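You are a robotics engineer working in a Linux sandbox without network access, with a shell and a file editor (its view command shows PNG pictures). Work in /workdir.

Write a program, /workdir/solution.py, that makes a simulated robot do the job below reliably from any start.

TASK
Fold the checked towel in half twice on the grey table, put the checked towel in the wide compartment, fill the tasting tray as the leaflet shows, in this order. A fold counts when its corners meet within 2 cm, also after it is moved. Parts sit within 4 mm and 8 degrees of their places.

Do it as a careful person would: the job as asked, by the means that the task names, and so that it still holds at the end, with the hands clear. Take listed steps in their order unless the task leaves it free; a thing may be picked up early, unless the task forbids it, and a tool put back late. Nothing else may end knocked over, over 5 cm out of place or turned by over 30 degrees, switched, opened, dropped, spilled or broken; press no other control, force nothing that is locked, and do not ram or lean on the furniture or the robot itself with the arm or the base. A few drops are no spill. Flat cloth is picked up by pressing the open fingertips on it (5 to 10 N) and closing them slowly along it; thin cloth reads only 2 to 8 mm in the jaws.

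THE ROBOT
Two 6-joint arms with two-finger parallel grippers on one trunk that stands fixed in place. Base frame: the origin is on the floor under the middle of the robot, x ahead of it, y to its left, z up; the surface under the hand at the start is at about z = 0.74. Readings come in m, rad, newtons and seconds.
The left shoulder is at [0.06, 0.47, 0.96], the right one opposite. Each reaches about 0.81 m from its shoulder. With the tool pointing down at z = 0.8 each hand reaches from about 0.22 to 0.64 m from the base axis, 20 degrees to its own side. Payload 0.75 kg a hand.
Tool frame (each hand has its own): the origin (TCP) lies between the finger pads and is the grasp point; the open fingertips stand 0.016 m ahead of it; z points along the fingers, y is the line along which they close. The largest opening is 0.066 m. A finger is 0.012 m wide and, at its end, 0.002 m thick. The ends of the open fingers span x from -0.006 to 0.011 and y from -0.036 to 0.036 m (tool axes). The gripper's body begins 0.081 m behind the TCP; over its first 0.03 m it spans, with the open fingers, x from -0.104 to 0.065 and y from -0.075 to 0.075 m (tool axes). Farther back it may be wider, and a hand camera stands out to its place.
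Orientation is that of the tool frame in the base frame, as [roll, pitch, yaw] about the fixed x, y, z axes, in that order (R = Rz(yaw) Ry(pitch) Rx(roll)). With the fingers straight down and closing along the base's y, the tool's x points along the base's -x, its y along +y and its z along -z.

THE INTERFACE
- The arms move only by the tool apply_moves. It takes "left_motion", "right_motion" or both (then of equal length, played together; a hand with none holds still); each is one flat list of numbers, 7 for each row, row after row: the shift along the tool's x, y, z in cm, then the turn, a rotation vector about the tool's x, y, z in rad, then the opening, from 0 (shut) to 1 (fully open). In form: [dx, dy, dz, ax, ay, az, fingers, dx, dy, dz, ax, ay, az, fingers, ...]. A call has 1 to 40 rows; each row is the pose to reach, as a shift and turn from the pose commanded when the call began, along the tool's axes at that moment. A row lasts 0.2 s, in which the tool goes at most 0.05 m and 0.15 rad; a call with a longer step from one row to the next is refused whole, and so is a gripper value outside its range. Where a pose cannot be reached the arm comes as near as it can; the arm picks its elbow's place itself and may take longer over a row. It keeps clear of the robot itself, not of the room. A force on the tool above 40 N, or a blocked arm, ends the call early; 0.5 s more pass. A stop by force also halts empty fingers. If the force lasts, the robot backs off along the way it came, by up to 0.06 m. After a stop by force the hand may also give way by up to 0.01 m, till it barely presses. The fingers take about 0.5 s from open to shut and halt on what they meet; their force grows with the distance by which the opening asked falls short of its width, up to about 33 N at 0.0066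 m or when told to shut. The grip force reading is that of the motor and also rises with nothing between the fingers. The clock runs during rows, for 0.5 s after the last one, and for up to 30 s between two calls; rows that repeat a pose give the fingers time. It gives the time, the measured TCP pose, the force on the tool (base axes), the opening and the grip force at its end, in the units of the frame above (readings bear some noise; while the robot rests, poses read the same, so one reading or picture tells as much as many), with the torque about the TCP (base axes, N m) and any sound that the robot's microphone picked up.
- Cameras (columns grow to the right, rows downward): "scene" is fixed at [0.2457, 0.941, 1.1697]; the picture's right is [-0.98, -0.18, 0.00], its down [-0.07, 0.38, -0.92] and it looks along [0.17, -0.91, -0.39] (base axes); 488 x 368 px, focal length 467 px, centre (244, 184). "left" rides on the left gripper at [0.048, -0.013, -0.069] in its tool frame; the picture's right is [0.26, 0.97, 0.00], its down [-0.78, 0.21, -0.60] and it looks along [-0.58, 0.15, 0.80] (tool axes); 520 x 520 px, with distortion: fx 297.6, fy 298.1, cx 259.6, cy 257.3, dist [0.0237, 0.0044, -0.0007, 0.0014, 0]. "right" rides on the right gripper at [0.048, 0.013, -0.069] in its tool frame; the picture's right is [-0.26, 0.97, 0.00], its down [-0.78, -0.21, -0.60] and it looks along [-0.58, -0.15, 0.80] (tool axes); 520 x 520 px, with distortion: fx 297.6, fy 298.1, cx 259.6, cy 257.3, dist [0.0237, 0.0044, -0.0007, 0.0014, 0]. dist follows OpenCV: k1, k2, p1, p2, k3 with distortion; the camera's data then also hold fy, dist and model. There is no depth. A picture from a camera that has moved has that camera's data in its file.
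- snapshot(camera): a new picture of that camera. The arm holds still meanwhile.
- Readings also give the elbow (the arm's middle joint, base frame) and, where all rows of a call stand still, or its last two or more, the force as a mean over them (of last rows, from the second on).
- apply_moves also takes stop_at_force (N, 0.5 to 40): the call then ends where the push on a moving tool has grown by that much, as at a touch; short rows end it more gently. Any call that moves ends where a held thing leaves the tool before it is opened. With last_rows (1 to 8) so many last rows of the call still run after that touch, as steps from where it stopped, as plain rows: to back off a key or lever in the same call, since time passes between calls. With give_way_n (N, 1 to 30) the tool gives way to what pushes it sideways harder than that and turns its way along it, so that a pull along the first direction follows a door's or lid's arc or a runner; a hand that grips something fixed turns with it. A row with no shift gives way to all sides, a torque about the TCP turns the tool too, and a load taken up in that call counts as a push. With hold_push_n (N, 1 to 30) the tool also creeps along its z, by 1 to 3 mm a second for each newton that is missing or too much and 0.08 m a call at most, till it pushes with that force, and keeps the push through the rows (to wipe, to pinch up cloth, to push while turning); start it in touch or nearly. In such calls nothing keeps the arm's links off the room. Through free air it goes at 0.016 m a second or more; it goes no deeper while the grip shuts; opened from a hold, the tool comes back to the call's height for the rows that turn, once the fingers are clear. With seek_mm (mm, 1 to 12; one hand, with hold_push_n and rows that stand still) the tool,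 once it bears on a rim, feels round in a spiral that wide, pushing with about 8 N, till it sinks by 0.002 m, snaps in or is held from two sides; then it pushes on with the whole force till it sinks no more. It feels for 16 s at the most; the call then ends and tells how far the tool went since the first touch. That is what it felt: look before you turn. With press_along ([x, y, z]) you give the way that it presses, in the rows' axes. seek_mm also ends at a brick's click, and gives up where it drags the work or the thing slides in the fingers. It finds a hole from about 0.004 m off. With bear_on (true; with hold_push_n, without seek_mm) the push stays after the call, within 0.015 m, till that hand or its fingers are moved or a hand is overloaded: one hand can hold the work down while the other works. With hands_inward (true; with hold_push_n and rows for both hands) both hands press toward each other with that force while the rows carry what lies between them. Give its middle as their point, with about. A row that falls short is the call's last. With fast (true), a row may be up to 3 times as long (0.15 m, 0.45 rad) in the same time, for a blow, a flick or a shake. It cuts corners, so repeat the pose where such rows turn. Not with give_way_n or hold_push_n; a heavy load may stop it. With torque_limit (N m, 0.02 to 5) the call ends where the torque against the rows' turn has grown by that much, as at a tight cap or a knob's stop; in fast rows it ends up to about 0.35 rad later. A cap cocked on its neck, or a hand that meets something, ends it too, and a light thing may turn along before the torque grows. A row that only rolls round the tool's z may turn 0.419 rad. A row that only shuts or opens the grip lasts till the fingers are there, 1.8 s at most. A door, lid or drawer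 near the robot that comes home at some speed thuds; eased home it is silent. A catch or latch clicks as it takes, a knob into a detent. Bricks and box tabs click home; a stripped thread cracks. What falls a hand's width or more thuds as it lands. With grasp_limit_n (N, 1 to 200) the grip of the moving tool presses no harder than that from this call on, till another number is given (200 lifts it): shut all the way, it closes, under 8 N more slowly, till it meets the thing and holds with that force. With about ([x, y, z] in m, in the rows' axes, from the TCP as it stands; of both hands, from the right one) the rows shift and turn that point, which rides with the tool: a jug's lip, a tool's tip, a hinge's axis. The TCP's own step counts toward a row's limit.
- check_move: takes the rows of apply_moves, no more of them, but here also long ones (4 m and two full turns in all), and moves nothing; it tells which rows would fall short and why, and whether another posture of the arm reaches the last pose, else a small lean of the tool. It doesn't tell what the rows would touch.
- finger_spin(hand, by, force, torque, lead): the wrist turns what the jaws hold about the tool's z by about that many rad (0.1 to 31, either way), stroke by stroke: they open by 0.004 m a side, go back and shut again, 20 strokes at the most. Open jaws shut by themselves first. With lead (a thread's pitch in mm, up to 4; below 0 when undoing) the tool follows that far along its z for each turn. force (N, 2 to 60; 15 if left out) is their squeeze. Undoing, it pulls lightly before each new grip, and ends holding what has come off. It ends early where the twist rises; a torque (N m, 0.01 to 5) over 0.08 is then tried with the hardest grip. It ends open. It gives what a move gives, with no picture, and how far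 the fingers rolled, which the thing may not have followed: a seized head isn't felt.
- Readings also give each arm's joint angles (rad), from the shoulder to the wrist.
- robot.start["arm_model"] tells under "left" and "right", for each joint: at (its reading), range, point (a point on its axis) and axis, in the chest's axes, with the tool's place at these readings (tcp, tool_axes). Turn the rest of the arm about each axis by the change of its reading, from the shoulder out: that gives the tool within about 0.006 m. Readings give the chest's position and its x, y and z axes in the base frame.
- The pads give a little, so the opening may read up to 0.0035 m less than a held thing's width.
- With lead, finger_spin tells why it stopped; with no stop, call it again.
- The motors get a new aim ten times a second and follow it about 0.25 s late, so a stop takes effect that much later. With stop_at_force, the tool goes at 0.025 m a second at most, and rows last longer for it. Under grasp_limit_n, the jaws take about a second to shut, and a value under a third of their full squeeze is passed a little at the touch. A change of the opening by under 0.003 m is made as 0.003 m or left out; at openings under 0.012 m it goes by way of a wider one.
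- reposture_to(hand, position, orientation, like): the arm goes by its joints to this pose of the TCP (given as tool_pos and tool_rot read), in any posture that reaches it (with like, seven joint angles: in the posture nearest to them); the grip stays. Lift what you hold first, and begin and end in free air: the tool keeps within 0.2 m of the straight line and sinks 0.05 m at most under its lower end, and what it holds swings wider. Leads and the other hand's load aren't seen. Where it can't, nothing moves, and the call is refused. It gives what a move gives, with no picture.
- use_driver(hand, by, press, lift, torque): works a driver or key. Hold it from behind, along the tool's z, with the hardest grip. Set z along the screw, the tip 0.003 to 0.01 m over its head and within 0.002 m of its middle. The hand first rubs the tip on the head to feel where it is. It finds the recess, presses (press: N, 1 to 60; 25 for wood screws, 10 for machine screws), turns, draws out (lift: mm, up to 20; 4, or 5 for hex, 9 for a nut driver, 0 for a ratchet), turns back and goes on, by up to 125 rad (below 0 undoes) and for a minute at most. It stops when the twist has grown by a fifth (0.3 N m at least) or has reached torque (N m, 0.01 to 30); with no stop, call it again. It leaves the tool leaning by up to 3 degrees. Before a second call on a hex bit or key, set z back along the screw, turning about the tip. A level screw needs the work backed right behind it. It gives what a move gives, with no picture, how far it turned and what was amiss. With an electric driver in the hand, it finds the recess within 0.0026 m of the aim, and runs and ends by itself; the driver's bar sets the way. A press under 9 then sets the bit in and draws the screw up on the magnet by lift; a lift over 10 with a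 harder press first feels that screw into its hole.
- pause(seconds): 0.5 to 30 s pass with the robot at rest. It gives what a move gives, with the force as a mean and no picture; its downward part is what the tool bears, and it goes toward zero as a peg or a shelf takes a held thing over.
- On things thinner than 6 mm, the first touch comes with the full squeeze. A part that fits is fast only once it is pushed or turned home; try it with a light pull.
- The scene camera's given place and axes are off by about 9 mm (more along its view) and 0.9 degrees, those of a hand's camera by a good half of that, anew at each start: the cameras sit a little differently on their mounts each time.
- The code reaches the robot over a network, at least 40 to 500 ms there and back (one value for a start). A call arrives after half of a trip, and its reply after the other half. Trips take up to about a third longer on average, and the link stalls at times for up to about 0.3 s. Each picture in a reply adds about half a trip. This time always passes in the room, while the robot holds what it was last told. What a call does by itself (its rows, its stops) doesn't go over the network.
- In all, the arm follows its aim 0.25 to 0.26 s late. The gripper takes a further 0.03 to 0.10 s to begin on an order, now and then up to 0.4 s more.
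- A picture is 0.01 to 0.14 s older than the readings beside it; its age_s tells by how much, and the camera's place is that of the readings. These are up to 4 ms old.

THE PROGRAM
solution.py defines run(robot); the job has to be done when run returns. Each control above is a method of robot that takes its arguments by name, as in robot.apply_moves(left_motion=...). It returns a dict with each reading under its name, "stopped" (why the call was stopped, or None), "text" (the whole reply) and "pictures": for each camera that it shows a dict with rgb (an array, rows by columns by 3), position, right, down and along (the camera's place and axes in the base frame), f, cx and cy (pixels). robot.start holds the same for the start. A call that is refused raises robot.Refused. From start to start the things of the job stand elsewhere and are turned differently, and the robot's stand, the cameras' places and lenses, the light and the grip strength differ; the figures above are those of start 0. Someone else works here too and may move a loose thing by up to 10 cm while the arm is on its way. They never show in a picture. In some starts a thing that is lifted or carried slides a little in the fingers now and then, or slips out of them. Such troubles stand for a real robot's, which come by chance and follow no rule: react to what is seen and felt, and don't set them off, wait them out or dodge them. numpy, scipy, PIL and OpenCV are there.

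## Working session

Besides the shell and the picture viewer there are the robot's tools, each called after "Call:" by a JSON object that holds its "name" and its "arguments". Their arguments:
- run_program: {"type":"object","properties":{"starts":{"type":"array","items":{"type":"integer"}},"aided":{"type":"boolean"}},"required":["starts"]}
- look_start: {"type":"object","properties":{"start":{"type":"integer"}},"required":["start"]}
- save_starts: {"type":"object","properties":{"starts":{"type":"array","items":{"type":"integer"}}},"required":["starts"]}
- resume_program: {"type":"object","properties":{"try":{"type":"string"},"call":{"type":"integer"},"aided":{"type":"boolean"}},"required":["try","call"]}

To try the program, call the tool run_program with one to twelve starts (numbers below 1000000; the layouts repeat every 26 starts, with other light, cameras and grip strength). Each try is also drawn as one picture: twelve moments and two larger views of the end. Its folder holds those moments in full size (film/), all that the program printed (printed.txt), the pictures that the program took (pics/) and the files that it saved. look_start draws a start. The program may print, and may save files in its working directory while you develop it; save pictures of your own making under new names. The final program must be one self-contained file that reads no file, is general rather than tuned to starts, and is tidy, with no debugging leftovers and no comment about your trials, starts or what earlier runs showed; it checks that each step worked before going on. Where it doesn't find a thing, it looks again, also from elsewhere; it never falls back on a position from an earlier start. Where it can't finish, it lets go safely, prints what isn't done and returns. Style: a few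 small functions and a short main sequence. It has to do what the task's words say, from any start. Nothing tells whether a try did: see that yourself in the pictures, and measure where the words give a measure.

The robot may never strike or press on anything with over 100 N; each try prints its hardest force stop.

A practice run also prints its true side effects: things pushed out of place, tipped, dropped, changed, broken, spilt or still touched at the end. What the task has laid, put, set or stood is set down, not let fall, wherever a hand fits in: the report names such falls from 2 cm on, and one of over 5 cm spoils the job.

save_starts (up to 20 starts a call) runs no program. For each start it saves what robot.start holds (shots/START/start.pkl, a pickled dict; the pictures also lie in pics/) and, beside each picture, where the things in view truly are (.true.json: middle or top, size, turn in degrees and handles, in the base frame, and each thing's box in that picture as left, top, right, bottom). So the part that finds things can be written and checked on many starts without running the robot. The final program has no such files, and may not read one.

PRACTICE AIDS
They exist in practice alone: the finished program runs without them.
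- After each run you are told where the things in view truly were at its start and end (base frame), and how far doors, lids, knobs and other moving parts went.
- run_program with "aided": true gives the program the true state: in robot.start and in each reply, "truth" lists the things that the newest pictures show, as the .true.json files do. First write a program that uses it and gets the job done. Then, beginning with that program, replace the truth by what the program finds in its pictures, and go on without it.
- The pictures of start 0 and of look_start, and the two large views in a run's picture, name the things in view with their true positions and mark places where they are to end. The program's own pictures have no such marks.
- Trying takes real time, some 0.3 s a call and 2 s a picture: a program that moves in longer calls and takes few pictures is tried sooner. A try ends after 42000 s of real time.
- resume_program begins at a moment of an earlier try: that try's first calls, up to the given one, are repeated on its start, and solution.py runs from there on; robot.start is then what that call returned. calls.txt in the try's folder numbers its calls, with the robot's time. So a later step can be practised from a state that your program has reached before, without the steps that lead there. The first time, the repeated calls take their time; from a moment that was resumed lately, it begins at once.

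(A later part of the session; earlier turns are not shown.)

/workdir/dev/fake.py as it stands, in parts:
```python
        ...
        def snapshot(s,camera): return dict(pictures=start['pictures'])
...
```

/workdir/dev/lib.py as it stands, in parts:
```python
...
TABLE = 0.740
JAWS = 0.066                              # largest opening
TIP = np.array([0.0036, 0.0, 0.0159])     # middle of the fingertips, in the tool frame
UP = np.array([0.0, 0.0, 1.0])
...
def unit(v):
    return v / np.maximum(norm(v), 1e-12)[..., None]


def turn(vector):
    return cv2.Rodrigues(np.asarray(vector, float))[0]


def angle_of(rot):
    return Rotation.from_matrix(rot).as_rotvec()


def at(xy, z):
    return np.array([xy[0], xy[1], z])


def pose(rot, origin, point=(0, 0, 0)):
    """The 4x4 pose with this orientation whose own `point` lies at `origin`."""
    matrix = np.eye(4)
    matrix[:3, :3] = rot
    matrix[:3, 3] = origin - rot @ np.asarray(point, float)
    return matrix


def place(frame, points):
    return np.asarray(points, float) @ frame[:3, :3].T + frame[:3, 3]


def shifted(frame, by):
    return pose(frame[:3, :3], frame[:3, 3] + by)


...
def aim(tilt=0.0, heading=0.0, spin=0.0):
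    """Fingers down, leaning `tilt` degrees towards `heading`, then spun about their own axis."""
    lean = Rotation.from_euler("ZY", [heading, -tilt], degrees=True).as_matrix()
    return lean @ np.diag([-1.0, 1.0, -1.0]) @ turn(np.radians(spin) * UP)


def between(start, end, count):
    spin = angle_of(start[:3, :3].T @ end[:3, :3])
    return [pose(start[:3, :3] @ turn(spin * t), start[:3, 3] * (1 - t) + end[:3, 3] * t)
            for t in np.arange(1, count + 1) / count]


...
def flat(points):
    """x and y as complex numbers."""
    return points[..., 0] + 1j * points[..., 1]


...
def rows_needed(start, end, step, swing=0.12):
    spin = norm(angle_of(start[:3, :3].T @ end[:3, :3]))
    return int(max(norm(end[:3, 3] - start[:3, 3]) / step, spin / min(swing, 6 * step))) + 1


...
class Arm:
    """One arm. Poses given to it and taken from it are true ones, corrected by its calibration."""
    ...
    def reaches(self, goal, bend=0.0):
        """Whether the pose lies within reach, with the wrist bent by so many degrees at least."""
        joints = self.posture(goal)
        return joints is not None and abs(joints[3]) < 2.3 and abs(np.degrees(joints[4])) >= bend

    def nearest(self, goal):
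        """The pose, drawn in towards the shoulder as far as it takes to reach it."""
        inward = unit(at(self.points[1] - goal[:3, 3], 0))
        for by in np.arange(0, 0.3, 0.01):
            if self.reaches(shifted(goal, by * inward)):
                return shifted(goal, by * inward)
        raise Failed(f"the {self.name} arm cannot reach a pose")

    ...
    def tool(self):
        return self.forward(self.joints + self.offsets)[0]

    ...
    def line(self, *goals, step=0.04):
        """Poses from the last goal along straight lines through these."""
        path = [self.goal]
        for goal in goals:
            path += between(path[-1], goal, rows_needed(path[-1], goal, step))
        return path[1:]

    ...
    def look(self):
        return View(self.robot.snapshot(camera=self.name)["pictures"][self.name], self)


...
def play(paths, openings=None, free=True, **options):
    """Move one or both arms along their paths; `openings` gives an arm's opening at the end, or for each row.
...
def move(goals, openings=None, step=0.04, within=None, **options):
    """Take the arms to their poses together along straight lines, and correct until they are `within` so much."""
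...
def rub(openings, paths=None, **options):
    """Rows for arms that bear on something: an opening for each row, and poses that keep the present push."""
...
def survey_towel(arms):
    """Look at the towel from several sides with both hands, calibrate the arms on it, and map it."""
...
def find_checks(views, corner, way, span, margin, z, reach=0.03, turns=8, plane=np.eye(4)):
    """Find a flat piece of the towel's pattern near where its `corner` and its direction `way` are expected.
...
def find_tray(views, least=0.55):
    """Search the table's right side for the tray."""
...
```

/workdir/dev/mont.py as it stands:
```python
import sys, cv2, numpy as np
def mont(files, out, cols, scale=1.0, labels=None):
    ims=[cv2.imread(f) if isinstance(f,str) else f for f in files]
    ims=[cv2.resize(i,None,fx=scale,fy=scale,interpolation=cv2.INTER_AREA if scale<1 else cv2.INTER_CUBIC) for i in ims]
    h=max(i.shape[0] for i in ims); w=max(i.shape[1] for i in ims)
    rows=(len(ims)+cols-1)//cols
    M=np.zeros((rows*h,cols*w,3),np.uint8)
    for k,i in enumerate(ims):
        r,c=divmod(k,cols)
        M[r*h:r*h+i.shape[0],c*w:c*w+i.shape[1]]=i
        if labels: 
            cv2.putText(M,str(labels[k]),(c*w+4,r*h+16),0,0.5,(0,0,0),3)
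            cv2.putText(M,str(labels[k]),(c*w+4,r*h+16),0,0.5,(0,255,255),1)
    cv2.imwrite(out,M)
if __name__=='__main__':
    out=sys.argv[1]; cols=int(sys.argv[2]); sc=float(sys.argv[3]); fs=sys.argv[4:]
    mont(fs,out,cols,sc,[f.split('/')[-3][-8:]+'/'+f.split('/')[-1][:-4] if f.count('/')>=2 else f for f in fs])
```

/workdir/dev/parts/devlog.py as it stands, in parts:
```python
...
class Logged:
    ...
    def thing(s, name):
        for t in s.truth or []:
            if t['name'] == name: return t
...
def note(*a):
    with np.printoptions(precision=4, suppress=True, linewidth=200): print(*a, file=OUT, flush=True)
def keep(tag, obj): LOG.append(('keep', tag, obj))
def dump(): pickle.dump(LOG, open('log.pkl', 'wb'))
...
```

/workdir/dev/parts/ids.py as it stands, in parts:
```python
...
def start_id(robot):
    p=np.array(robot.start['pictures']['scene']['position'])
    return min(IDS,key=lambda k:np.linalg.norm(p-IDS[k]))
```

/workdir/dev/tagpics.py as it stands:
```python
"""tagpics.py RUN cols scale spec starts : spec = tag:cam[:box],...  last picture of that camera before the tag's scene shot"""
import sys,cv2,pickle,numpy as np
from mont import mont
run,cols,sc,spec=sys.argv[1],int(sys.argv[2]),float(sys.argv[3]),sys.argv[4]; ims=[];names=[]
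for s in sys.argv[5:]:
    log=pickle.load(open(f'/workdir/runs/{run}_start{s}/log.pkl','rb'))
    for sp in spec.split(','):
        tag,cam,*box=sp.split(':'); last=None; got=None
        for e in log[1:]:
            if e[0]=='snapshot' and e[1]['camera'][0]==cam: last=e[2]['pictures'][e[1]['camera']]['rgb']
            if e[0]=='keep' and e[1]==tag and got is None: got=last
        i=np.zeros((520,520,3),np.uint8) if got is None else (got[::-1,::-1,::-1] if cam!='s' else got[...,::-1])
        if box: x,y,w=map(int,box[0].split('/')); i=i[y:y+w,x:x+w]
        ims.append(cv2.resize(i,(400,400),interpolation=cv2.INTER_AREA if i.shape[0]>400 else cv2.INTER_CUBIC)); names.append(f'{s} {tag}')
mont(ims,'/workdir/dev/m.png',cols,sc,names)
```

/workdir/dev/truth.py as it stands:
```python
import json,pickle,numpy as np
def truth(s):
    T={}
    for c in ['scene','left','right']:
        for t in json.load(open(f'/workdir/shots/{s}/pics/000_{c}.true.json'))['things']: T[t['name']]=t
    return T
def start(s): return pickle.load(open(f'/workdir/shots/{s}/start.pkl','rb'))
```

```bash
cd /workdir/dev; ls sim; python3 -c "import mujoco; print(mujoco.__version__)"; wc -l sim/*.py; sed -n 1,80p sim/$(ls sim | grep py$ | head -1) | cut -c1-200
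```

```text
cloth.py
t1.py
3.10.0
  99 sim/cloth.py
   8 sim/t1.py
 107 total
"""My own rough model of a towel and two grippers, to screen hand paths (dev only)."""
import sys; sys.path.insert(0,'/workdir/dev')
import mujoco, numpy as np, cv2, time
from lib import pose, aim, turn, place, between, shifted, TIP, JAWS, UP, norm, angle_of, flat
from scipy.spatial.transform import Rotation
def hand(n):
    f=''
    for s,nm in((1,'a'),(-1,'b')):
        f+=f'''<body name="{n}{nm}" gravcomp="1"><joint name="{n}{nm}" type="slide" axis="0 {s} 0" range="0 .034" damping="10" armature=".2"/>
        <geom type="box" size=".006 .001 .018" pos=".0036 {s*.001} -.0021" class="f"/>
        <geom type="box" size=".005 .001 .018" pos=".0036 {s*.0075} -.004" euler="{s*17} 0 0" class="f"/></body>'''
    return f'''<body name="{n}m" mocap="true" pos="0.3 {.3 if n=='L' else -.3} .5" quat="0 0 1 0"/>
    <body name="{n}" pos="0.3 {.3 if n=='L' else -.3} .5" quat="0 0 1 0" gravcomp="1"><freejoint/><inertial pos="0 0 0" mass="1" diaginertia=".01 .01 .01"/>{f}</body>'''
def build(nx=13,ny=17,young=3e4,mu=.5,mut=.6,muf=1.5,dt=.002,mass=.03,thick=.002,extra=''):
    return mujoco.MjModel.from_xml_string(f'''<mujoco><option timestep="{dt}" solver="CG" tolerance="1e-6" iterations="60" integrator="implicitfast" jacobian="sparse" viscosity="0.0005" {extra}/>
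    <size memory="50M"/><default><default class="f"><geom friction="{muf}" priority="2" solref=".004 1" solimp=".995 .999 .001" contype="2" conaffinity="1" mass=".05"/></default></default>
    <worldbody><geom type="plane" size="2 2 .1" friction="{mut}" priority="1" solref=".004 1" solimp=".995 .999 .001"/>{hand('L')}{hand('R')}
    <flexcomp name="c" type="grid" count="{nx} {ny} 1" spacing="{.3/(nx-1)} {.4/(ny-1)} .01" pos=".4 0 .0011" dim="2" radius=".001" mass="{mass}">
    <edge equality="true" solref=".004 1" solimp=".95 .99 .001"/><elasticity young="{young}" poisson="0" thickness="{thick}" elastic2d="bend" damping="0"/>
    <contact selfcollide="auto" internal="false" friction="{mu}" solref=".004 1" solimp=".95 .99 .001"/></flexcomp></worldbody>
    <equality><joint joint1="La" joint2="Lb" solref=".004 1"/><joint joint1="Ra" joint2="Rb" solref=".004 1"/></equality>
    <actuator><position joint="La" kp="10000" forcerange="-3 3"/><position joint="Ra" kp="10000" forcerange="-3 3"/></actuator></mujoco>''')
class Sim:
    def __init__(s,seed=0,**kw):
        s.m=build(**kw); s.d=mujoco.MjData(s.m); s.nx,s.ny=kw.get('nx',13),kw.get('ny',17); s.rng=np.random.default_rng(seed)
        s.goal={n:pose(aim(),np.array([.3,y,.5])) for n,y in(('L',.3),('R',-.3))}; s.open={'L':1.,'R':1.}
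        s.tri=s.m.flex_elem.reshape(-1,3); s.q0=s.m.jnt_qposadr[s.m.body_jntadr[s.m.flex_vertbodyid[0]]]
        s.m.dof_damping[s.m.body_dofadr[s.m.flex_vertbodyid[0]]:]=2e-4
        s.bid={n:s.m.body(n).id for n in'LR'}; s.frames=[]; s.push={'L':0,'R':0}
        mujoco.mj_forward(s.m,s.d); s.rest=s.V.copy()
    @property
    def V(s): return s.d.flexvert_xpos.reshape(s.nx,s.ny,3)
    def setV(s,V): s.d.qpos[s.q0:]=(V-s.rest).ravel(); s.d.qvel[:]=0; mujoco.mj_forward(s.m,s.d)
    def corners(s): V=s.V; return np.array([V[0,0],V[-1,0],V[-1,-1],V[0,-1]])
    def gaps(s): c=s.corners(); return [int(1000*norm(c[i]-c[j])) for i,j in((0,1),(2,3),(0,3),(1,2),(0,2),(1,3))]
    def width(s,n): return 2*s.d.joint(n+'a').qpos[0]
    def tool(s,n): b=s.d.body(n); return pose(b.xmat.reshape(3,3).copy(),b.xpos.copy())
    def put(s,n,T,o):
        a=s.m.jnt_qposadr[s.m.body_jntadr[s.bid[n]]]; q=Rotation.from_matrix(T[:3,:3]).as_quat()
        s.d.qpos[a:a+7]=np.r_[T[:3,3],q[3],q[:3]]; s.d.qpos[a+7:a+9]=o*JAWS/2; s.goal[n]=T; s.open[n]=o; mujoco.mj_forward(s.m,s.d)
    def run(s,goals={},opens={},t=.5,push=None,assist=0):
        """Springy hands follow straight lines; push = vertical force in place of the vertical spring."""
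        k=max(1,int(t/.01)); paths={n:between(s.goal[n],goals.get(n,s.goal[n]),k) for n in'LR'}; sub=int(round(.01/s.m.opt.timestep))
        o0=dict(s.open)
        for i in range(k):
            for j,n in enumerate('LR'):
                s.open[n]=o0[n]+(opens.get(n,o0[n])-o0[n])*(i+1)/k; s.d.ctrl[j]=s.open[n]*JAWS/2-(.003 if s.open[n]<1e-6 else 0)
                T=s.tool(n); G=paths[n][i]; a=s.m.body_dofadr[s.bid[n]]; v=s.d.qvel[a:a+6]
                F=2000*(G[:3,3]-T[:3,3])
                if push and n in push: F[2]=-push[n]
                s.m.dof_damping[a:a+3]=[100,100,30 if push and n in push else 100]; s.m.dof_damping[a+3:a+6]=1.0
                s.d.xfrc_applied[s.bid[n]]=np.r_[F,20*angle_of(G[:3,:3]@T[:3,:3].T)]
            s.d.xfrc_applied[s.m.flex_vertbodyid]=0
            for n in (push if assist else ()):
                T=s.tool(n); loc=(s.d.flexvert_xpos-T[:3,3])@T[:3,:3]; w=s.width(n)/2
                near=(abs(loc[:,0]-.0036)<.03)&(abs(loc[:,1])<w)&(abs(loc[:,2])<.03)
                s.d.xfrc_applied[s.m.flex_vertbodyid[near],2]=assist*np.cos(loc[near,1]/w*np.pi/2)
            mujoco.mj_step(s.m,s.d,sub)
        s.goal.update(goals)
    def save(s): return s.d.qpos.copy(),dict(s.goal),dict(s.open)
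    def load(s,st): s.d.qpos[:]=st[0]; s.d.qvel[:]=0; s.goal,s.open=dict(st[1]),dict(st[2]); mujoco.mj_forward(s.m,s.d)
    def draw(s,tag='',az=-60,el=30,ctr=None,span=.42,size=380):
        V=s.V.reshape(-1,3); ctr=(V.max(0)+V.min(0))/2 if ctr is None else np.array(ctr)
        a,e=np.radians([az,el]); f=-np.array([np.cos(e)*np.cos(a),np.cos(e)*np.sin(a),np.sin(e)]); r=np.cross(f,UP); r/=norm(r); u=np.cross(r,f)
        im=np.full((size,size,3),150,np.uint8); items=[]
        P=lambda X:np.stack([size/2+(X-ctr)@r/span*size,size/2-(X-ctr)@u/span*size],-1)
        sub=np.array([[[1,0,0],[.5,.5,0],[.5,0,.5]],[[0,1,0],[.5,.5,0],[0,.5,.5]],[[0,0,1],[0,.5,.5],[.5,0,.5]],[[.5,.5,0],[0,.5,.5],[.5,0,.5]]])
        sub=np.einsum('aij,bjk->abik',sub,sub).reshape(-1,3,3)
        R0=s.rest.reshape(-1,3)
        zb=np.full((size,size),9.); 
        for t in s.tri:
            n=np.cross(V[t[1]]-V[t[0]],V[t[2]]-V[t[0]]); n/=norm(n); c=R0[t].mean(0)-R0[0]
            q=(c[0]>.15)+2*(c[1]>.2); col=np.array([(90,90,250),(90,220,90),(250,150,90),(90,220,240)][q])*(1-.15*((int(c[0]/.025)+int(c[1]/.025))%2))*(.45+.55*abs(n@[.3,-.3,.9]))
            p=P(V[t]); d=(V[t]-ctr)@f; lo=np.clip(p.min(0).astype(int),0,size-1); hi=np.clip(p.max(0).astype(int)+2,0,size)
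            if (hi<=lo).any(): continue
            X,Y=np.meshgrid(np.arange(lo[0],hi[0]),np.arange(lo[1],hi[1])); M=np.c_[p,np.ones(3)].T
            if abs(np.linalg.det(M))<1e-3: continue
            w=np.stack([X,Y,np.ones_like(X)],-1)@np.linalg.inv(M).T; z=w@d; ok=(w>-1e-3).all(-1)&(z<zb[Y,X]); zb[Y[ok],X[ok]]=z[ok]; im[Y[ok],X[ok]]=col
        G=s.V; rim=np.r_[G[0],G[:,-1],G[-1,::-1],G[::-1,0]]; rim=np.vstack([a+(b-a)*np.linspace(0,1,30)[:,None] for a,b in zip(rim,rim[1:])])
        for p,d in zip(P(rim).astype(int),(rim-ctr)@f):
```

```bash
cd /workdir/dev; python3 rep2.py 020 0 1 2 4 7 8 10 11 12 16 3 9 | sed -e 's/retry R[^;]*;//g' -e 's/TRY \([A-F]\) \([-0-9]*\) [^;]*;/T\1\2/g' -e 's/see [a-z]* ([^)]*) [-0-9]* [-0-9.]*;//g' | grep -v '^   low' | cut -c1-170; for s in 10 9 16 7; do grep ' pinch' ../runs/019_start$s/out.txt | tail -1; done
```

```text
0 ('ABC',0.086,(0.026,0.006,0.75,22)) 18:38:08; w0.0023,0.0023; fold1 R 7,6 L 1,10; w0.0046; 
   fold2 [37] c0 -20,-25 c1 -16,7 c3 -2,-8 @420,-6 dz19;   w0.0067; 
   peeled [27] c0 13,-22 c1 -9,-14 c3 8,-3 @312,17 dz11; 
   end [146] c0 -57,-133 c1 -81,-120 c3 6,-3 @404,-216 dz10;
1 ('BCD',0.086,(0.031,0.005,0.8,22)) 18:38:06; w0.0023,0.0022; fold1 R 13,17 L -8,12; w0.0038; 
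   fold2 [43] c0 9,-40 c1 4,-42 c3 6,-8 @402,-106 dz10;   w0.0; carry 0.04 None [0.0]; 
   peeled [42] c0 40,4 c1 41,-1 c3 9,5 @426,10 dz11; carry 0.022 None [0.0]; 
   end [42] c0 40,4 c1 41,-2 c3 9,5 @426,10 dz11;
2 ('CDE',0.086,(0.026,0.0075,0.75,28)) 18:38:36; Traceback (most recent call last):; <run_path>.Failed: the pictures of the towel do not agree;
4 ('DEF',0.086,(0.031,0.007,0.8,15)) 18:38:08; w0.002,0.002; fold1 R 17,8 L 2,11; w0.0042; 
   fold2 [124] c0 -16,26 c1 -71,-85 c3 -5,-9 @400,-98 dz18;   w0.0078; 
   peeled [121] c0 -20,-14 c1 93,-56 c3 10,-3 @397,12 dz16; 
   end [120] c0 -25,-19 c1 81,-74 c3 14,-2 @422,-320 dz12;
7 ('EFA',0.086,(0.026,0.005,0.75,15)) 18:38:08; w0.0039,0.0021; fold1 R 11,8 L 2,11; w0.0039; 
   fold2 [157] c0 -47,-18 c1 -26,-154 c3 -8,-2 @405,-3 dz23;   w0.0; carry 0.04 stopped in row 5 (right hand): the held thing left the tool; the commanded pose is now the
   peeled [170] c0 6,-57 c1 163,-44 c3 0,-9 @305,10 dz21; carry 0.022 None [0.0]; 
   end [169] c0 7,-57 c1 162,-44 c3 0,-9 @305,10 dz21;
8 ('FAB',0.086,(0.021,0.006,0.7,22)) 18:38:35; w0.0024,0.0022; fold1 R 9,7 L 3,7; w0.0046; 
   fold2 [242] c0 -43,-231 c1 4,-97 c3 -5,7 @412,-22 dz22;   w0.0024; 
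   peeled [236] c0 216,-78 c1 96,-14 c3 -8,-4 @329,24 dz7; 
   end [210] c0 201,43 c1 91,22 c3 -4,-2 @314,-345 dz8;
10 ('FDB',0.091,(0.026,0.006,0.75,22)) 18:38:37; w0.004,0.0021; fold1 R 13,7 L 6,7; w0.0043; 
   fold2 [57] c0 1,-43 c1 0,-57 c3 -7,-5 @417,-69 dz5;   w0.0019; 
   peeled [51] c0 36,-11 c1 47,-20 c3 2,-5 @399,0 dz5; 
   end [52] c0 37,10 c1 49,10 c3 4,0 @364,-320 dz15;
11 ('AEC',0.091,(0.031,0.005,0.8,22)) 18:38:36; w0.0019,0.0026; fold1 R 10,6 L 10,8; w0.0051; 
   fold2 [36] c0 -22,-22 c1 3,-36 c3 -11,-4 @430,-69 dz6;   w0.0038; 
   peeled [27] c0 1,-22 c1 14,1 c3 0,-11 @379,12 dz9; 
   end [75] c0 -59,-40 c1 -33,-40 c3 -1,-7 @447,-275 dz22;
12 ('BFD',0.091,(0.026,0.0075,0.75,28)) 18:38:34; w0.0023,0.0023; fold1 R 12,10 L -1,7; w0.0048; 
   fold2 [45] c0 -21,-8 c1 -31,26 c3 -1,-7 @443,-11 dz5;   w0.0037; 
   peeled [46] c0 4,-18 c1 -24,-34 c3 7,0 @318,6 dz6; 
   end [49] c0 -12,-28 c1 -34,-25 c3 4,3 @343,-301 dz12;
16 ('CAE',0.091,(0.031,0.007,0.8,15)) 18:38:35; w0.0024,0.0021; fold1 R 10,7 L 0,11; w0.0075; 
   fold2 [58] c0 -19,-53 c1 -26,-51 c3 -4,-7 @421,-44 dz10;   w0.003; 
   peeled [57] c0 55,-14 c1 45,-10 c3 7,-3 @333,25 dz11; 
   end [52] c0 51,-8 c1 36,-1 c3 5,3 @330,-326 dz9;
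3 ('DBF',0.091,(0.026,0.005,0.75,15)) 18:38:08; w0.0022,0.0023; fold1 R 10,6 L 9,6; w0.004; 
   fold2 [66] c0 -30,-59 c1 -11,-47 c3 -10,-3 @463,-60 dz8;   w0.0049; 
   peeled [72] c0 27,-67 c1 35,-46 c3 -5,-10 @452,16 dz6; 
   end [71] c0 8,-70 c1 18,-50 c3 -4,-5 @487,-323 dz8;
9 ('ECA',0.091,(0.021,0.006,0.7,22)) 18:38:08; w0.0024,0.002; fold1 R 12,6 L 5,6; w0.0024; 
   fold2 [142] c0 -40,-121 c1 -19,-56 c3 -18,19 @450,-85 dz30;   w0.0054; 
   peeled [164] c0 133,-71 c1 47,-20 c3 -21,-15 @445,19 dz29; 
   end [162] c0 142,-35 c1 42,-2 c3 -18,-8 @427,-315 dz26;
 pinch [([2, 0, 2], 8, 0.6)] -> [(0.0, [9, -11, 2], 9)]
 pinch [([0, 3, 2], 9, 0.4)] -> [(0.0, [7, -5, 4], 9)]
 pinch [([1, 1, 2], 9, 0.6)] -> [(0.009, [2, 1, 5], 8)]
 pinch [([-2, 1, 0], 10, 0.9)] -> [(0.006, [1, 0, 4], 12)]
```

```bash
cd /workdir/dev; python3 tagpics.py 019 6 0.65 "pinched:r,pinched:s:130/120/200" 10 16 7 2 12 0 4 8 11
```

```text
(no output)
```

View /workdir/dev/m.png

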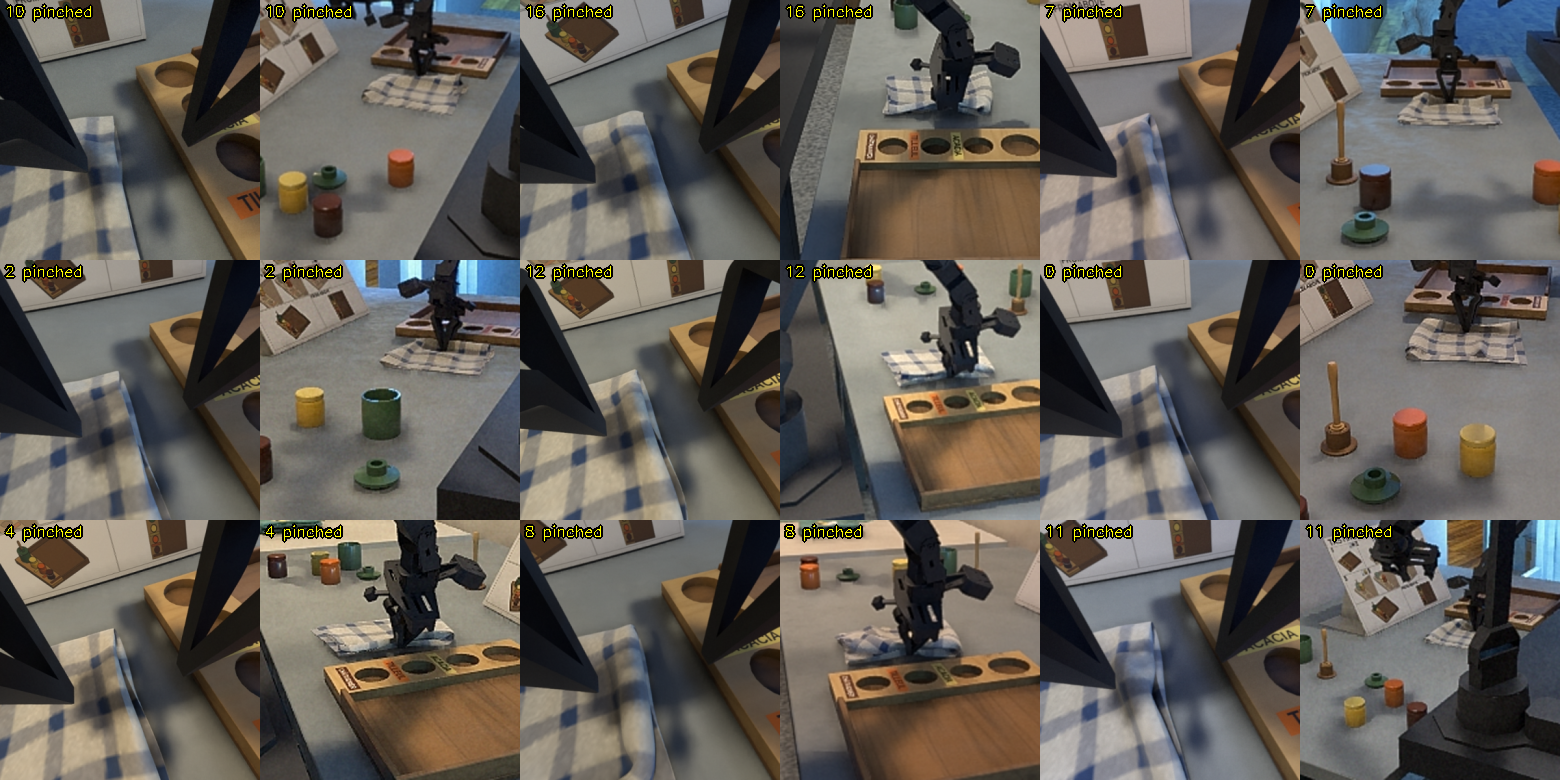

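```bash
cd /workdir/dev; python3 - <<'E'
from truth import *
import numpy as np
for s in range(6):
    t=truth(s)['checked towel']; c=np.array(t['own_corners']); z=c[:,0]+1j*c[:,1]
    u=(z[3]+z[2]-z[0]-z[1])/1j; u/=abs(u); w=(z-z[0])/u
    print(s,np.round(1000*w,1),c[:,2])
print({k:v for k,v in t.items()})
import re,ast,glob
D=[]
for f in sorted(glob.glob('../runs/0[12][06789]_start*/out.txt')):
    for l in open(f):
        if l.startswith('fold1') and '|' in l and 'gaps' in l:
            c=np.array(ast.literal_eval(l.split('|')[1].strip()),float); z=c[:,0]+1j*c[:,1]; u=(z[3]-z[0])/1j; u/=abs(u)
            r,l_=(z[1]-z[0])/u,(z[2]-z[3])/u; D.append((r.real,r.imag,l_.real,l_.imag,abs(z[3]-z[0]),abs(z[2]-z[1])))
D=np.array(D); ok=(abs(D[:,:4])<40).all(1); D=D[ok]; print(len(D),np.median(D,0))
y=(D[:,1]+D[:,3])/2; A=np.c_[np.ones(len(D)),D[:,0]-D[:,2],(D[:,0]+D[:,2])/2]; p=np.linalg.lstsq(A,y,rcond=None)[0]; print(p,np.std(y-A@p))
E
```

```text
0 [  0.   +0.j  301.   +3.9j 301.5+405.9j  -0.5+402.j ] [0.741 0.741 0.741 0.742]
1 [  0.   +0.j 301.1  +4.j 301.1+407.j  -0. +403.j] [0.741 0.741 0.741 0.742]
2 [  0.   +0.j  301.   +3.3j 301.5+406.4j  -0.5+403.1j] [0.741 0.741 0.741 0.742]
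3 [  0.   +0.j  302.   +4.1j 301.5+406.1j   0.5+403.j ] [0.741 0.741 0.741 0.742]
4 [  0.   +0.j  301.1  +3.9j 301.1+407.3j   0. +403.3j] [0.741 0.741 0.741 0.742]
5 [  0.   +0.j  301.2  +4.3j 301.2+406.4j   0. +403.1j] [0.741 0.741 0.741 0.742]
{'name': 'checked towel', 'centre': [0.514, -0.023, 0.741], 'corners': [[0.365, -0.235, 0.741], [0.666, -0.224, 0.741], [0.657, 0.178, 0.741], [0.356, 0.168, 0.742]], 'top_z': 0.742, 'own_corners': [[0.365, -0.235, 0.741], [0.666, -0.224, 0.741], [0.657, 0.178, 0.741], [0.356, 0.168, 0.742]], 'lies_open': 1.0, 'box': [136, 28, 531, 338]}
53 [ 10.03967675   7.           3.9303275    6.97877397 402.0199
 402.0199    ]
[ 5.04710741  0.40829117 -0.03167616] 1.423760737127456
```

```bash
cd /workdir/dev/parts
sed -n 1,75p p8_hands.py; sed -n '/^def find_tray/,$p' p7_tray.py; sed -n '/^def park/,/^def look_over/p' p9_fill.py; cat exp22.py | head -40
```

```text
# ---------------------------------------------------------------- handling the parts

HAND = [((-0.025, -0.075, -0.111), (0.025, 0.075, -0.081)), ((-0.104, -0.025, -0.14), (-0.025, 0.025, -0.085)),
        ((0.025, -0.03, -0.1), (0.065, 0.03, -0.063)), ((-0.035, -0.035, -0.25), (0.035, 0.035, -0.111))]
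TOES = np.array([[0.0084, 0, 0.0159], [-0.0013, 0, 0.0159]])
BEND = 13                 # degrees by which the wrist stays bent for fine work; a straight one turns wildly
FITS = 0.35               # least share of a part's edges that have to fit


def hand_points(width):
    """Points that fill the hand, in the tool frame: those of its body and those of its fingers."""
    boxes = [np.stack(np.meshgrid(*(np.linspace(a, b, int((b - a) / 0.02) + 2) for a, b in zip(low, high))), -1)
             for low, high in HAND]
    finger = (FINGER_HULL[:, None] + (FINGER_HULL - FINGER_HULL[:, None]) / 2).reshape(-1, 3) + [0, width / 2, 0]
    return np.vstack([box.reshape(-1, 3) for box in boxes]), np.vstack([finger, finger * [1, -1, 1]])


def room(points, things):
    """How near these points come to any of the standing things."""
    least = 1.0
    for part, frame in things.items():
        own = points.reshape(-1, 3) - frame[:3, 3]
        for radius, _, top in part.cylinders:
            least = min(least, np.maximum(norm(own[:, :2]) - radius, own[:, 2] - top).min())
    return least


def bearing(arm, point):
    """The direction in degrees from the arm's shoulder to a point."""
    return np.angle(flat(point - arm.points[1]), deg=True)


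def hold(part, tilt):
    """The part's pose in the frame of a tool that holds it and leans so much."""
    stretched = 0.005 * (tilt > 50 and part in (POT, *JARS))
    tool = pose(aim(tilt), np.zeros(3), TIP - (0.005 if part is LID else 0.011 - stretched) * UP)
    return np.linalg.inv(shifted(tool, (part.grip[0] + stretched - place(tool, TOES)[:, 2].min()) * UP))


def opening_for(part):
    return min(1.0, (part.grip[1] + 0.022) / JAWS)


def backed(tool, by):
    """The pose from which the fingers come in."""
    return shifted(tool, by * unit(UP - 2 * tool[:3, 2]))


def plan_grasp(arm, part, frame, things, tilts):
    """The part's pose, turned to face the hand, and a grip that touches nothing else; the first tilt is best."""
    body, fingers = hand_points(opening_for(part) * JAWS)
    options = []
    for tilt in tilts:
        for swing in range(-75, 76, 15):
            facing = frame @ upright(np.zeros(3), bearing(arm, frame[:3, 3]) + swing)
            tool = facing @ np.linalg.inv(hold(part, tilt))
            gap = min(room(place(backed(tool, by), np.vstack([body, fingers])), things) for by in (0, 0.025, 0.05))
            gap = min(gap, place(tool, body)[:, 2].min() - TABLE)
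            options.append((abs(tilt - tilts[0]) + abs(swing) / 4 + 6000 * max(0.018 - gap, 0), facing, tilt, tool))
    for bend in (BEND, 0):
        for _, facing, tilt, tool in sorted(options, key=lambda option: option[0]):
            if all(arm.reaches(goal, bend) for goal in (tool, backed(tool, 0.06), shifted(tool, 0.045 * UP))):
                return facing, hold(part, tilt)
    raise Failed(f"the {part.name} is out of the {arm.name} hand's reach")


def checked(reply):
    if reply["stopped"]:
        raise Failed(reply["stopped"])


def travel(arm, goal, things, opening=None, within=None):
    """Take the hand and what it holds over the things to a pose."""
def find_tray(views, least=0.55):
    """Search the table's right side for the tray."""
    wood = lambda view: coloured(view, (60, 22, 0.2, 9))
    grid = table_grid((0.1, -0.65), (0.85, 0.0), TABLE + BLOCK, 0.005)
    seen = [view.plan(grid, np.dstack([wood(view), np.ones_like(wood(view))]) * view.clear()[..., None]) for view in views]
    vote = (2 * sum(seen)[..., 0] - sum(seen)[..., 1]) / (sum(seen)[..., 1] + 0.1)
    best = (-np.inf,)
    for yaw in np.radians(np.arange(-15, 16, 1.5)):
        own = table_grid((-0.18, -0.18), (0.181, 0.181), 0, 0.005) @ turn(yaw * UP)
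        beyond = np.maximum(abs(own[..., 0]) - 0.145, own[..., 1] - 0.148)
        model = np.where(beyond < 0, 1.0, -1.0) * (own[..., 1] > 0.06) * (beyond < 0.025)
        score = cv2.filter2D(vote, -1, model, borderType=cv2.BORDER_CONSTANT)
        best = max(best, (score.max(), pose(turn(yaw * UP), at(grid.reshape(-1, 3)[score.argmax()], TABLE))),
                   key=lambda pair: pair[0])
    row = place(best[1], tray_edges()[0])
    shown = sorted(views, key=lambda view: -inside(view.clear(), view.project(row)).mean() / norm(view.camera[:3, 3] - row.mean(0)))
    tray, share = max((fit_tray(view, best[1], 0.012, spread=0.008) for view in shown[:3]), key=lambda pair: pair[1])
    if share < least:
        raise Failed("the tray is not to be seen")
    return levelled(tray, [0, ROW, BLOCK])


def levelled(frame, point):
    """The pose set level on the table, with its `point` staying over the same place."""
    yaw = np.arctan2(frame[1, 0], frame[0, 0])
    return pose(turn(yaw * UP), at(place(frame, point), TABLE + point[2]), point)
def park(arm, things):
    travel(arm, pose(aim(10, -30 * arm.side), np.array([0.38, 0.27 * arm.side, 0.93])), things, 1.0)


def look_over(arm, scene):
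def run(robot):
    sid = start_id(robot); robot = Logged(robot); ROBOT[:] = [robot]
    arms = left, right = Arm(robot, 'left'), Arm(robot, 'right')
    note(sid, time.ctime()[11:19])
    try:
        sheet, views = survey_towel(arms); keep('calib', {a.name: (a.offsets, a.remount) for a in arms})
        scene = Scene(find_tray([v for v in views if v.arm is right]))
        fill_tray(arms, scene)
    except Exception as e:
        import traceback; note(traceback.format_exc()[-900:])
    finally:
        dump()
```

```bash
cd /workdir/dev/parts; cat > cloth6.py <<'E'
def xyz(c, z): return np.array([c.real, c.imag, z])
def corners(robot): return np.array(robot.thing('checked towel')['own_corners'])
def tw(robot, tag):
    t = robot.thing('checked towel'); c = corners(robot)
    note(tag, robot.last['time'], 'top', t['top_z'], 'open', t['lies_open'], 'gaps |', (c*1000).astype(int).tolist()); keep(tag, c)
def shot(robot, tag): robot.snapshot(camera='scene'); tw(robot, tag)
deg = lambda w: float(np.degrees(np.angle(w)))
N = 14
def top_path(spot, tilt, heading, opening, z=.001):
    toe = TIP + [0.0048*(tilt > 10), 0, 0]
    return [pose(aim(tilt, heading), xyz(spot, TABLE+z), toe)]*(N+1), np.linspace(opening, 0, N+1)
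def edge_path(edge, out, overlap, high=.004, opening=1.0, last=15.0, ahead=0.0, tilt=0):
    """outer finger on the table, inner finger standing `high` above it, `overlap` inside the edge; it goes `ahead` while closing"""
    out3 = xyz(out, 0); toe = TIP + [0.0048*(tilt > 10), 0, 0]
    ws = np.linspace(opening, 0, N+1)*JAWS; path = []
    for k, w in enumerate(ws):
        roll = np.arcsin(min(high/max(w, 1e-6), np.sin(np.radians(last))))
        rot = turn(roll*np.cross(UP, out3)) @ aim(tilt, deg(out*1j))
        more = ahead*(min(k/3, 1) if ahead > 0 else k/N)
        path.append(pose(rot, xyz(edge + out*(w*np.cos(roll) - overlap - more), TABLE+.0005), toe + [0, np.sign(rot[:, 1] @ out3)*w/2, 0]))
    return path, ws/JAWS
def braced(a, g):
    tip = place(g, TIP); return pose(turn(.016*np.cross(UP, unit(at(tip - a.points[1], 0))))@g[:3, :3], tip, TIP)
def bear(goals, openings, force, rows=6):
    down = [round(float(v), 3) for v in -list(goals.values())[0][2, :3]]
    move({a: shifted(g, .022*UP) for a, g in goals.items()}, openings, within=.002)
    move(goals, step=.005, free=False)
    rub({a: [openings[a]]*rows for a in goals}, hold_push_n=force, press_along=down)
def pinch(robot, plans, force=7, shut=0):
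    first = {a: braced(a, p[0][0]) for a, p in plans.items()}
    bear(first, {a: p[1][0] for a, p in plans.items()}, force)
    mm = lambda v: np.round(v*1000).astype(int).tolist()
    txt = [(mm(a.tip - place(first[a], TIP)), round(a.force[2]), round(float(np.degrees(angle_of(p[0][0][:3,:3].T@a.tool[:3,:3])[0])), 1)) for a, p in plans.items()]
    r = rub({a: np.maximum(np.r_[p[1][1:], 0, 0], shut) for a, p in plans.items()}, {a: [braced(a, g) for g in p[0][1:]] for a, p in plans.items()})
    if r['stopped']:
        note(' stop', r['stopped'][:50], [a.width for a in plans])
        rub({a: np.r_[np.linspace(a.width/JAWS, 0, 4)[1:], 0, 0, 0] for a in plans})
    note(' pinch', txt, '->', [(a.width, mm(a.tip - place(p[0][-1], TIP)), round(a.force[2])) for a, p in plans.items()])
    return {a: p[0][-1] for a, p in plans.items()}
def leaned(lean): return turn(np.radians(np.cross(UP, xyz(complex(lean), 0))))
def carry(goals, mid, ways, step=.012, give=-1):
    """ways: place, height, yaw, lean (complex degrees: the way the hand's body goes)"""
    paths = {a: [a.goal] for a in goals}
    for xy, z, yaw, *lean in ways:
        for more in range(0, 45, 2):
            frame = pose(leaned(sum(lean)+more*give)@turn(np.radians(yaw)*UP), xyz(xy, TABLE+z), xyz(mid, TABLE))
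            if all(a.reaches(frame@g) for a, g in goals.items()): break
        count = max(rows_needed(paths[a][-1], frame@g, step) for a, g in goals.items())
        for a, g in goals.items(): paths[a] += between(paths[a][-1], frame@g, count)
    r = play({a: p[1:]+p[-1:] for a, p in paths.items()})
    if r['stopped'] or min(a.width for a in goals) < .001: note('  carry', z, r['stopped'], [a.width for a in goals])
    return more
def letgo(arms, opening=.35):
    rub({a: np.linspace(0, opening, 4)[1:] for a in arms})
    move({a: shifted(a.goal, .05*UP) for a in arms}, step=.015)
def gaze(target, far, tilt, heading):
    rot = aim(tilt, heading); d = rot @ np.array([-np.sin(.3), 0, np.cos(.3)])
    return pose(rot, target - far*d, [.048, 0, -.069])
def seen(robot, tag, r, k):
    e = r[0] - robot.gauge - flat(corners(robot))[k]; note('  see', tag, np.round(1000*e), round(deg(r[1])), round(float(r[2]), 2)); return r
def begin(robot, arms):
    sheet, views = survey_towel(arms); keep('calib', {a.name: (a.offsets, a.remount) for a in arms})
    robot.gauge = np.mean(sheet(np.array([0,.3,.3+.4j,.4j])) - flat(corners(robot))); keep('gauge', robot.gauge)
    tray = flat(find_tray([v for v in views if v.arm is arms[1]])[:3, 3])
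    note('gauge', np.round(robot.gauge, 4), np.round(tray - robot.gauge - flat(np.array(robot.thing('tasting tray')['centre'])), 4))
    return sheet, tray
def fold1(robot, arms, sheet, tray, bias=(0, 0), opening=.8, inset=(.028, .028), force=7, yaws=(0, 0), last=((.012, .010, 0),)):
    L, R = arms; x0 = tray.real-.135
    spots = {a: sheet(.15+bias[a is R]+.2j+a.side*(.2-inset[a is R])*1j) for a in arms}; mid = (spots[L]+spots[R])/2
    yaw = deg((spots[L]-spots[R])/1j)
    plans = {a: top_path(spots[a], 0, yaw-90*a.side+yaws[a is R], opening) for a in arms}
    move({a: a.nearest(shifted(p[0][0], .07*UP)) for a, p in plans.items()}, {L: opening, R: opening})
    goals = pinch(robot, plans, force)
    y = max(0, tray.imag+.148+.243)*1j
    carry(goals, mid, [(mid, .05, 0)] + [(x0+dx+y, z, -yaw, lean) for dx, z, lean in ((.225,.165,0), (.195,.12,0), (.11,.05,0)) + last])
    letgo(arms); shot(robot, 'fold1')
    return x0 + y
UPRIGHT = np.array([[1, 0, 0], [0, 0, -1], [0, 1, 0.]])
def gripped(view, R, inset):
    r = find_checks([view], inset+.04j, 1, (-inset+.04-.045j, -inset-.04-.10j), -.043-.007j, 0, .024, 6, pose(UPRIGHT, R.tip))
    return (r[0]-inset*r[1]).imag, r[2]
def twist(robot, R, K, way, to, by):
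    centre = K + way*(-.072-.097j); first = 0 if by > 0 else 90; by -= deg(way)
    tilt = next(t for t in range(0, 40, 3) if t > 36 or R.reaches(pose(aim(t, first), xyz(centre+.02j, .78), TIP)) and R.reaches(pose(aim(t, first+by), xyz(to+.01j, .78), TIP)))
    g = pose(aim(tilt, first), xyz(centre, TABLE+.007), TIP); move({R: shifted(g, .04*UP)}, {R: 1}); move({R: g}, step=.006, free=False)
    down = [round(float(v), 3) for v in -g[2, :3]]
    rub({R: [1]*4}, hold_push_n=5, press_along=down)
    via = [pose(aim(tilt, first+by*t), xyz(centre+(to-centre)*t+.02j*np.sin(np.pi*t), TABLE+.007), TIP) for t in np.linspace(0, 1, 17)[1:]]
    rub({R: [1]*16}, {R: via}, hold_push_n=5, press_along=down); move({R: shifted(R.tool, .04*UP)}, step=.015)
    way *= np.exp(1j*np.radians(by))
    return refind(robot, R, to - way*(-.072-.097j), way, 'twisted')
def refind(robot, R, K, way, tag, z=.751):
    move({R: R.nearest(pose(aim(-12, 0), xyz(K + way*(-.072-.097j) - .02, .90)))}, {R: 1}); v = R.look(); shot(robot, tag)
    r = seen(robot, 'pack', find_checks([v], K, way, (0, -.145-.18j), -.007-.007j, z, .024, 15), 0)
    return r[:2] if r[2] > .4 else (K, way)
E
cat > exp24.py <<'E'
#   fold1 (bias, inset), flip (high, lean, wipe height), two spine pinches
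S = {'A': (.028, .005, .75, .006, 0), 'B': (.028, .005, .75, .003, 1), 'C': (.028, .006, .75, -.045, 0), 'D': (.036, .004, .85, .003, 1)}
F = {'a': dict(), 'b': dict(inset=(.028, .022)), 'c': dict(yaws=(0, -8)), 'd': dict(last=((.04, .016, -20), (.008, .008, -45)))}
VARS = {0:('a',(.003,15,.011),'AB'), 1:('b',(.004,15,.011),'BC'), 2:('c',(.0035,25,.011),'CD'), 4:('d',(.0035,15,.014),'DA'),
        7:('a',(.004,25,.008),'AC'), 8:('b',(.003,25,.008),'BD'), 10:('c',(.0035,15,.008),'CA'), 11:('d',(.004,25,.014),'DB'),
        12:('a',(.0035,25,.014),'AD'), 16:('b',(.0035,15,.011),'BA'), 3:('c',(.003,15,.014),'CB'), 9:('d',(.004,15,.008),'DC')}
def shed(R, way, lean, high, far=.05):
    """Open while the rear finger strokes the flap down."""
    start, path, grips = R.goal, [], []
    for t in np.linspace(0, 1, 11)[1:]:
        w = .45*min(1, 2*t); spot = flat(place(start, TIP)) + way*far*t
        for more in range(0, 40, 2):
            g = pose(leaned(way*((lean+5)*(1-t)**2-5-more))@aim(0, deg(way)-90), xyz(spot, TABLE+.014+(high-.014)*min(1, 3*t)), TIP-[0, w*JAWS/2, 0])
            if R.reaches(shifted(g, xyz(way*.005, .01))): break
        path.append(g); grips.append(w)
    play({R: path}, {R: grips}); move({R: shifted(R.goal, xyz(-way*.004, .035))}, step=.02)
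def stroke(R, K, way):
    spot = lambda t: K + way*(-.044+t*1j)
    tilt = next(t for t in range(10, 50, 3) if t > 45 or R.reaches(pose(aim(t, deg(way)+90), xyz(spot(.02), .79), TIP)))
    g = lambda t, z: pose(aim(tilt, deg(way)+90), xyz(spot(t), TABLE+z), TIP+[.0048, 0, 0])
    move({R: g(-.085, .04)}, {R: 1}); move({R: g(-.075, .009)}, step=.015)
    play({R: R.line(g(0, .008), g(.012, .014), step=.012)}); move({R: g(.01, .04)})
def flip(robot, arms, tray, spine, high, lean, wipe, inset=.086):
    L, R = arms; yE = max(tray.imag+.148+.222, .0)
    move({a: a.nearest(pose(aim(-10, -30*a.side), xyz(spine+.05+a.side*.15j, .90))) for a in arms}, {L: 1, R: 1}); views = [L.look(), R.look()]
    c1, way, q = seen(robot, 'right', find_checks(views, spine+.147-.2j, 1, (0, -.145+.15j), -.043+.007j, .746), 1)
    end = c1 - inset*way; plan = edge_path(end, -1j*way, .052, high, .95, 15)
    move({R: shifted(plan[0][0], .04*UP), L: L.nearest(gaze(xyz(end.real+.015+(yE-.07)*1j, .775), .28, 35, -80))}, {L: 1, R: .95})
    goals = pinch(robot, {R: plan}, 5)
    goals = {R: shifted(goals[R], at(R.tip - place(goals[R], TIP), 0))}
    mid = flat(place(goals[R], TIP)); x = mid.real; yaw = -deg(way)
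    carry(goals, mid, [(mid+.01j, .06, yaw), (mid-.02j, .19, yaw), (x+(yE-.26)*1j, .19, yaw), (x+(yE-.20)*1j, .17, yaw, 15j)], step=.02)
    view = L.look(); shot(robot, 'top'); keep('tip', R.tool)
    c2, way2, q = seen(robot, 'left', find_checks([view], x+inset+yE*1j, 1, (0, -.145-.13j), -.043-.043j, .746, .04), 2)
    v, q = gripped(view, R, inset); note('v', round(1000*v), round(float(q), 1))
    v = v if q > .6 else .04; off = (v if v < .056 else v-.05) + .017
    move({L: shifted(L.goal, np.array([0, .07, .02]))})
    yaw += deg(way2); goal = c2 + .006 - (inset + off*1j)*way2; back = (lean+15)*1j-15j
    more = carry(goals, mid, [(goal-.085j*way2, .095, yaw, back), (goal-.026j*way2, .04, yaw, back), (goal, .014, yaw, back)], give=-1j)
    L.look(); shot(robot, 'down'); note('  at', np.round(1000*(flat(R.tip)-goal)), np.round(1000*(flat(R.tip)-robot.gauge)), lean-15-more)
    shed(R, 1j*way2, lean-15-more, wipe); L.look()
    K, way = refind(robot, R, c2, way2, 'shed')
    stroke(R, c2, way2); L.look()
    K, way = refind(robot, R, c2, way2, 'fold2')
    return (K+c2)/2, way
def spine_pinch(robot, arms, K, way, overlap, high, opening, ahead, pin):
    L, R = arms; edge, out = K + way*(-.147-.097j), -way
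    plan = edge_path(edge, out, overlap, high, opening, 22, ahead)
    if pin:
        g = next(g for g in (pose(aim(t, h), xyz(edge+.115*way, TABLE+.006), TIP+[.0048, 0, 0]) for t in (40, 45) for h in (-90, -80, -70, -60)) if L.reaches(shifted(g, np.array([.004, -.004, .03]))))
        move({R: R.nearest(shifted(plan[0][0], np.array([0, -.03, .05]))), L: shifted(g, np.array([0, .08, .06]))}, {L: 1, R: opening})
        bear({L: g}, {L: 1}, 5, 4)
    else:
        move({R: R.nearest(shifted(plan[0][0], .05*UP))}, {R: opening})
    goals = pinch(robot, {R: plan}, 4)
    if pin:
        move({L: shifted(L.tool, np.array([0, .01, .03]))}, step=.015); move({L: L.nearest(gaze(xyz(edge+.06j, .76), .34, 45, -80))})
    goals = {R: shifted(goals[R], at(R.tip - place(goals[R], TIP), 0))}
    return goals, flat(place(goals[R], TIP)), deg(-1j/out)
def transfer(robot, arms, tray, K, way, kinds):
    L, R = arms; home = tray-.041j
    move({L: L.nearest(gaze(xyz(tray+.25j, .76), .36, 45, -80))})
    K, way = twist(robot, R, K, way, tray.real + (tray.imag+.148+.14)*1j, 90)
    goals, mid, yaw = spine_pinch(robot, arms, K, way, *S[kinds[0]])
    carry(goals, mid, [(mid, .035, 0)], step=.015); R.look(); L.look(); shot(robot, 'lift'+kinds[0])
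    carry(goals, mid, [(mid-.02j, .02, 0), (mid-.02j, .01, 0)], step=.015); letgo([R], .45)
    K, way = refind(robot, R, K-.01j, way, 'laid'+kinds[0])
    goals, mid, yaw = spine_pinch(robot, arms, K, way, *S[kinds[1]]); end = home - .07j
    carry(goals, mid, [(mid, .035, 0)], step=.015); R.look(); L.look(); shot(robot, 'lift'+kinds[1])
    carry(goals, mid, [(mid-.02j, .06, 0), (end+.05j, .06, yaw), (end, .03, yaw), (end, .022, yaw)], step=.015)
    letgo([R], .45); refind(robot, R, home-.097+.07j, 1j, 'end', .759)
def run(robot):
    sid = start_id(robot); robot = Logged(robot)
    arms = L, R = Arm(robot, 'left'), Arm(robot, 'right')
    v = VARS[sid]; note(sid, v)
    try:
        sheet, tray = begin(robot, arms)
        spine = fold1(robot, arms, sheet, tray, **F[v[0]])
        K, way = flip(robot, arms, tray, spine, *v[1])
        transfer(robot, arms, tray, K, way, v[2])
    except Exception as e:
        import traceback; note(traceback.format_exc()[-700:])
    finally:
        dump()
E
cd ..; cat fake.py | cut -c1-200; cat dry14.py | cut -c1-200
```

```text
"""Dry run of solution.py against a kinematic fake (no pictures): catches typos and reach problems."""
import sys, numpy as np, pickle, importlib.util, os, copy
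from scipy.spatial.transform import Rotation
def fake_robot(S, start):
    class Fake:
        class Refused(Exception): pass
        def __init__(s):
            s.start=start; s.arms={n:S.Arm(s,n) for n in('left','right')}; s.state={k:v for k,v in start.items()}; s.t=0
        def apply_moves(s, **kw):
            for n,a in s.arms.items():
                rows=kw.get(n+'_motion')
                if rows is None: continue
                rows=np.array(rows).reshape(-1,7); assert len(rows)<=40
                base=a.forward(a.joints)[0]; prev=np.eye(4)
                for r in rows:
                    f=S.pose(S.turn(r[3:6]),r[:3]/100)
                    assert S.norm(f[:3,3]-prev[:3,3])<.05 and S.norm(S.angle_of(prev[:3,:3].T@f[:3,:3]))<.15, 'step'
                    prev=f; a.joints=a.solve(base@f,a.joints)
                T=a.forward(a.joints)[0]; j=np.zeros(7); j[S.JOINTS]=a.joints
                s.state.update({n+'_tool_pos':T[:3,3],n+'_tool_rot':Rotation.from_matrix(T[:3,:3]).as_euler('xyz'),n+'_joint angles':j,n+'_grip_width':max(getattr(S,'W',.003),rows[-1,6]*.066)})
            s.t+=len(rows if rows is not None else np.array(kw['left_motion']).reshape(-1,7))*.2+.7
            return dict(s.state,stopped=None,time=s.t)
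        def snapshot(s,camera): return dict(pictures=start['pictures'])
    return Fake()
import os,sys; sys.path.insert(0,'/workdir'); os.makedirs('/tmp/dry',exist_ok=True)
from fake import *; from truth import *
os.chdir('/tmp/dry'); import solution as S
S.SAG=S.SAG*0; S.SLACK=S.SLACK*0
for s in (map(int,sys.argv[1:]) if sys.argv[1:] else S.VARS):
    st=start(s); T=truth(s); T.setdefault('tasting tray',dict(name='tasting tray',centre=[.41,-.355,.755])); st['truth']=list(T.values()); c=S.flat(np.array(T['checked towel']['own_corners']))
    S.survey_towel=lambda arms: (lambda p: c[0]+p*(c[1]-c[0])/abs(c[1]-c[0]))
    tr=T['tasting tray']['centre']; x0=tr[0]-.135; y=max(0,tr[1]+.39); yE=tr[1]+.388
    def shot(robot,tag):
        t=robot.thing('checked towel')
        pass
    S.shot=shot; S.find_checks=lambda views,corner,way,*a: (corner,complex(way),1.0); S.note=lambda *a: print(*a) if 'Trace' in str(a) or 'Failed' in str(a) or a[0]=='tilt' else None
    r=fake_robot(S,st); S.run(r); print(s,round(r.t),round(x0,3),round(y,3))
```

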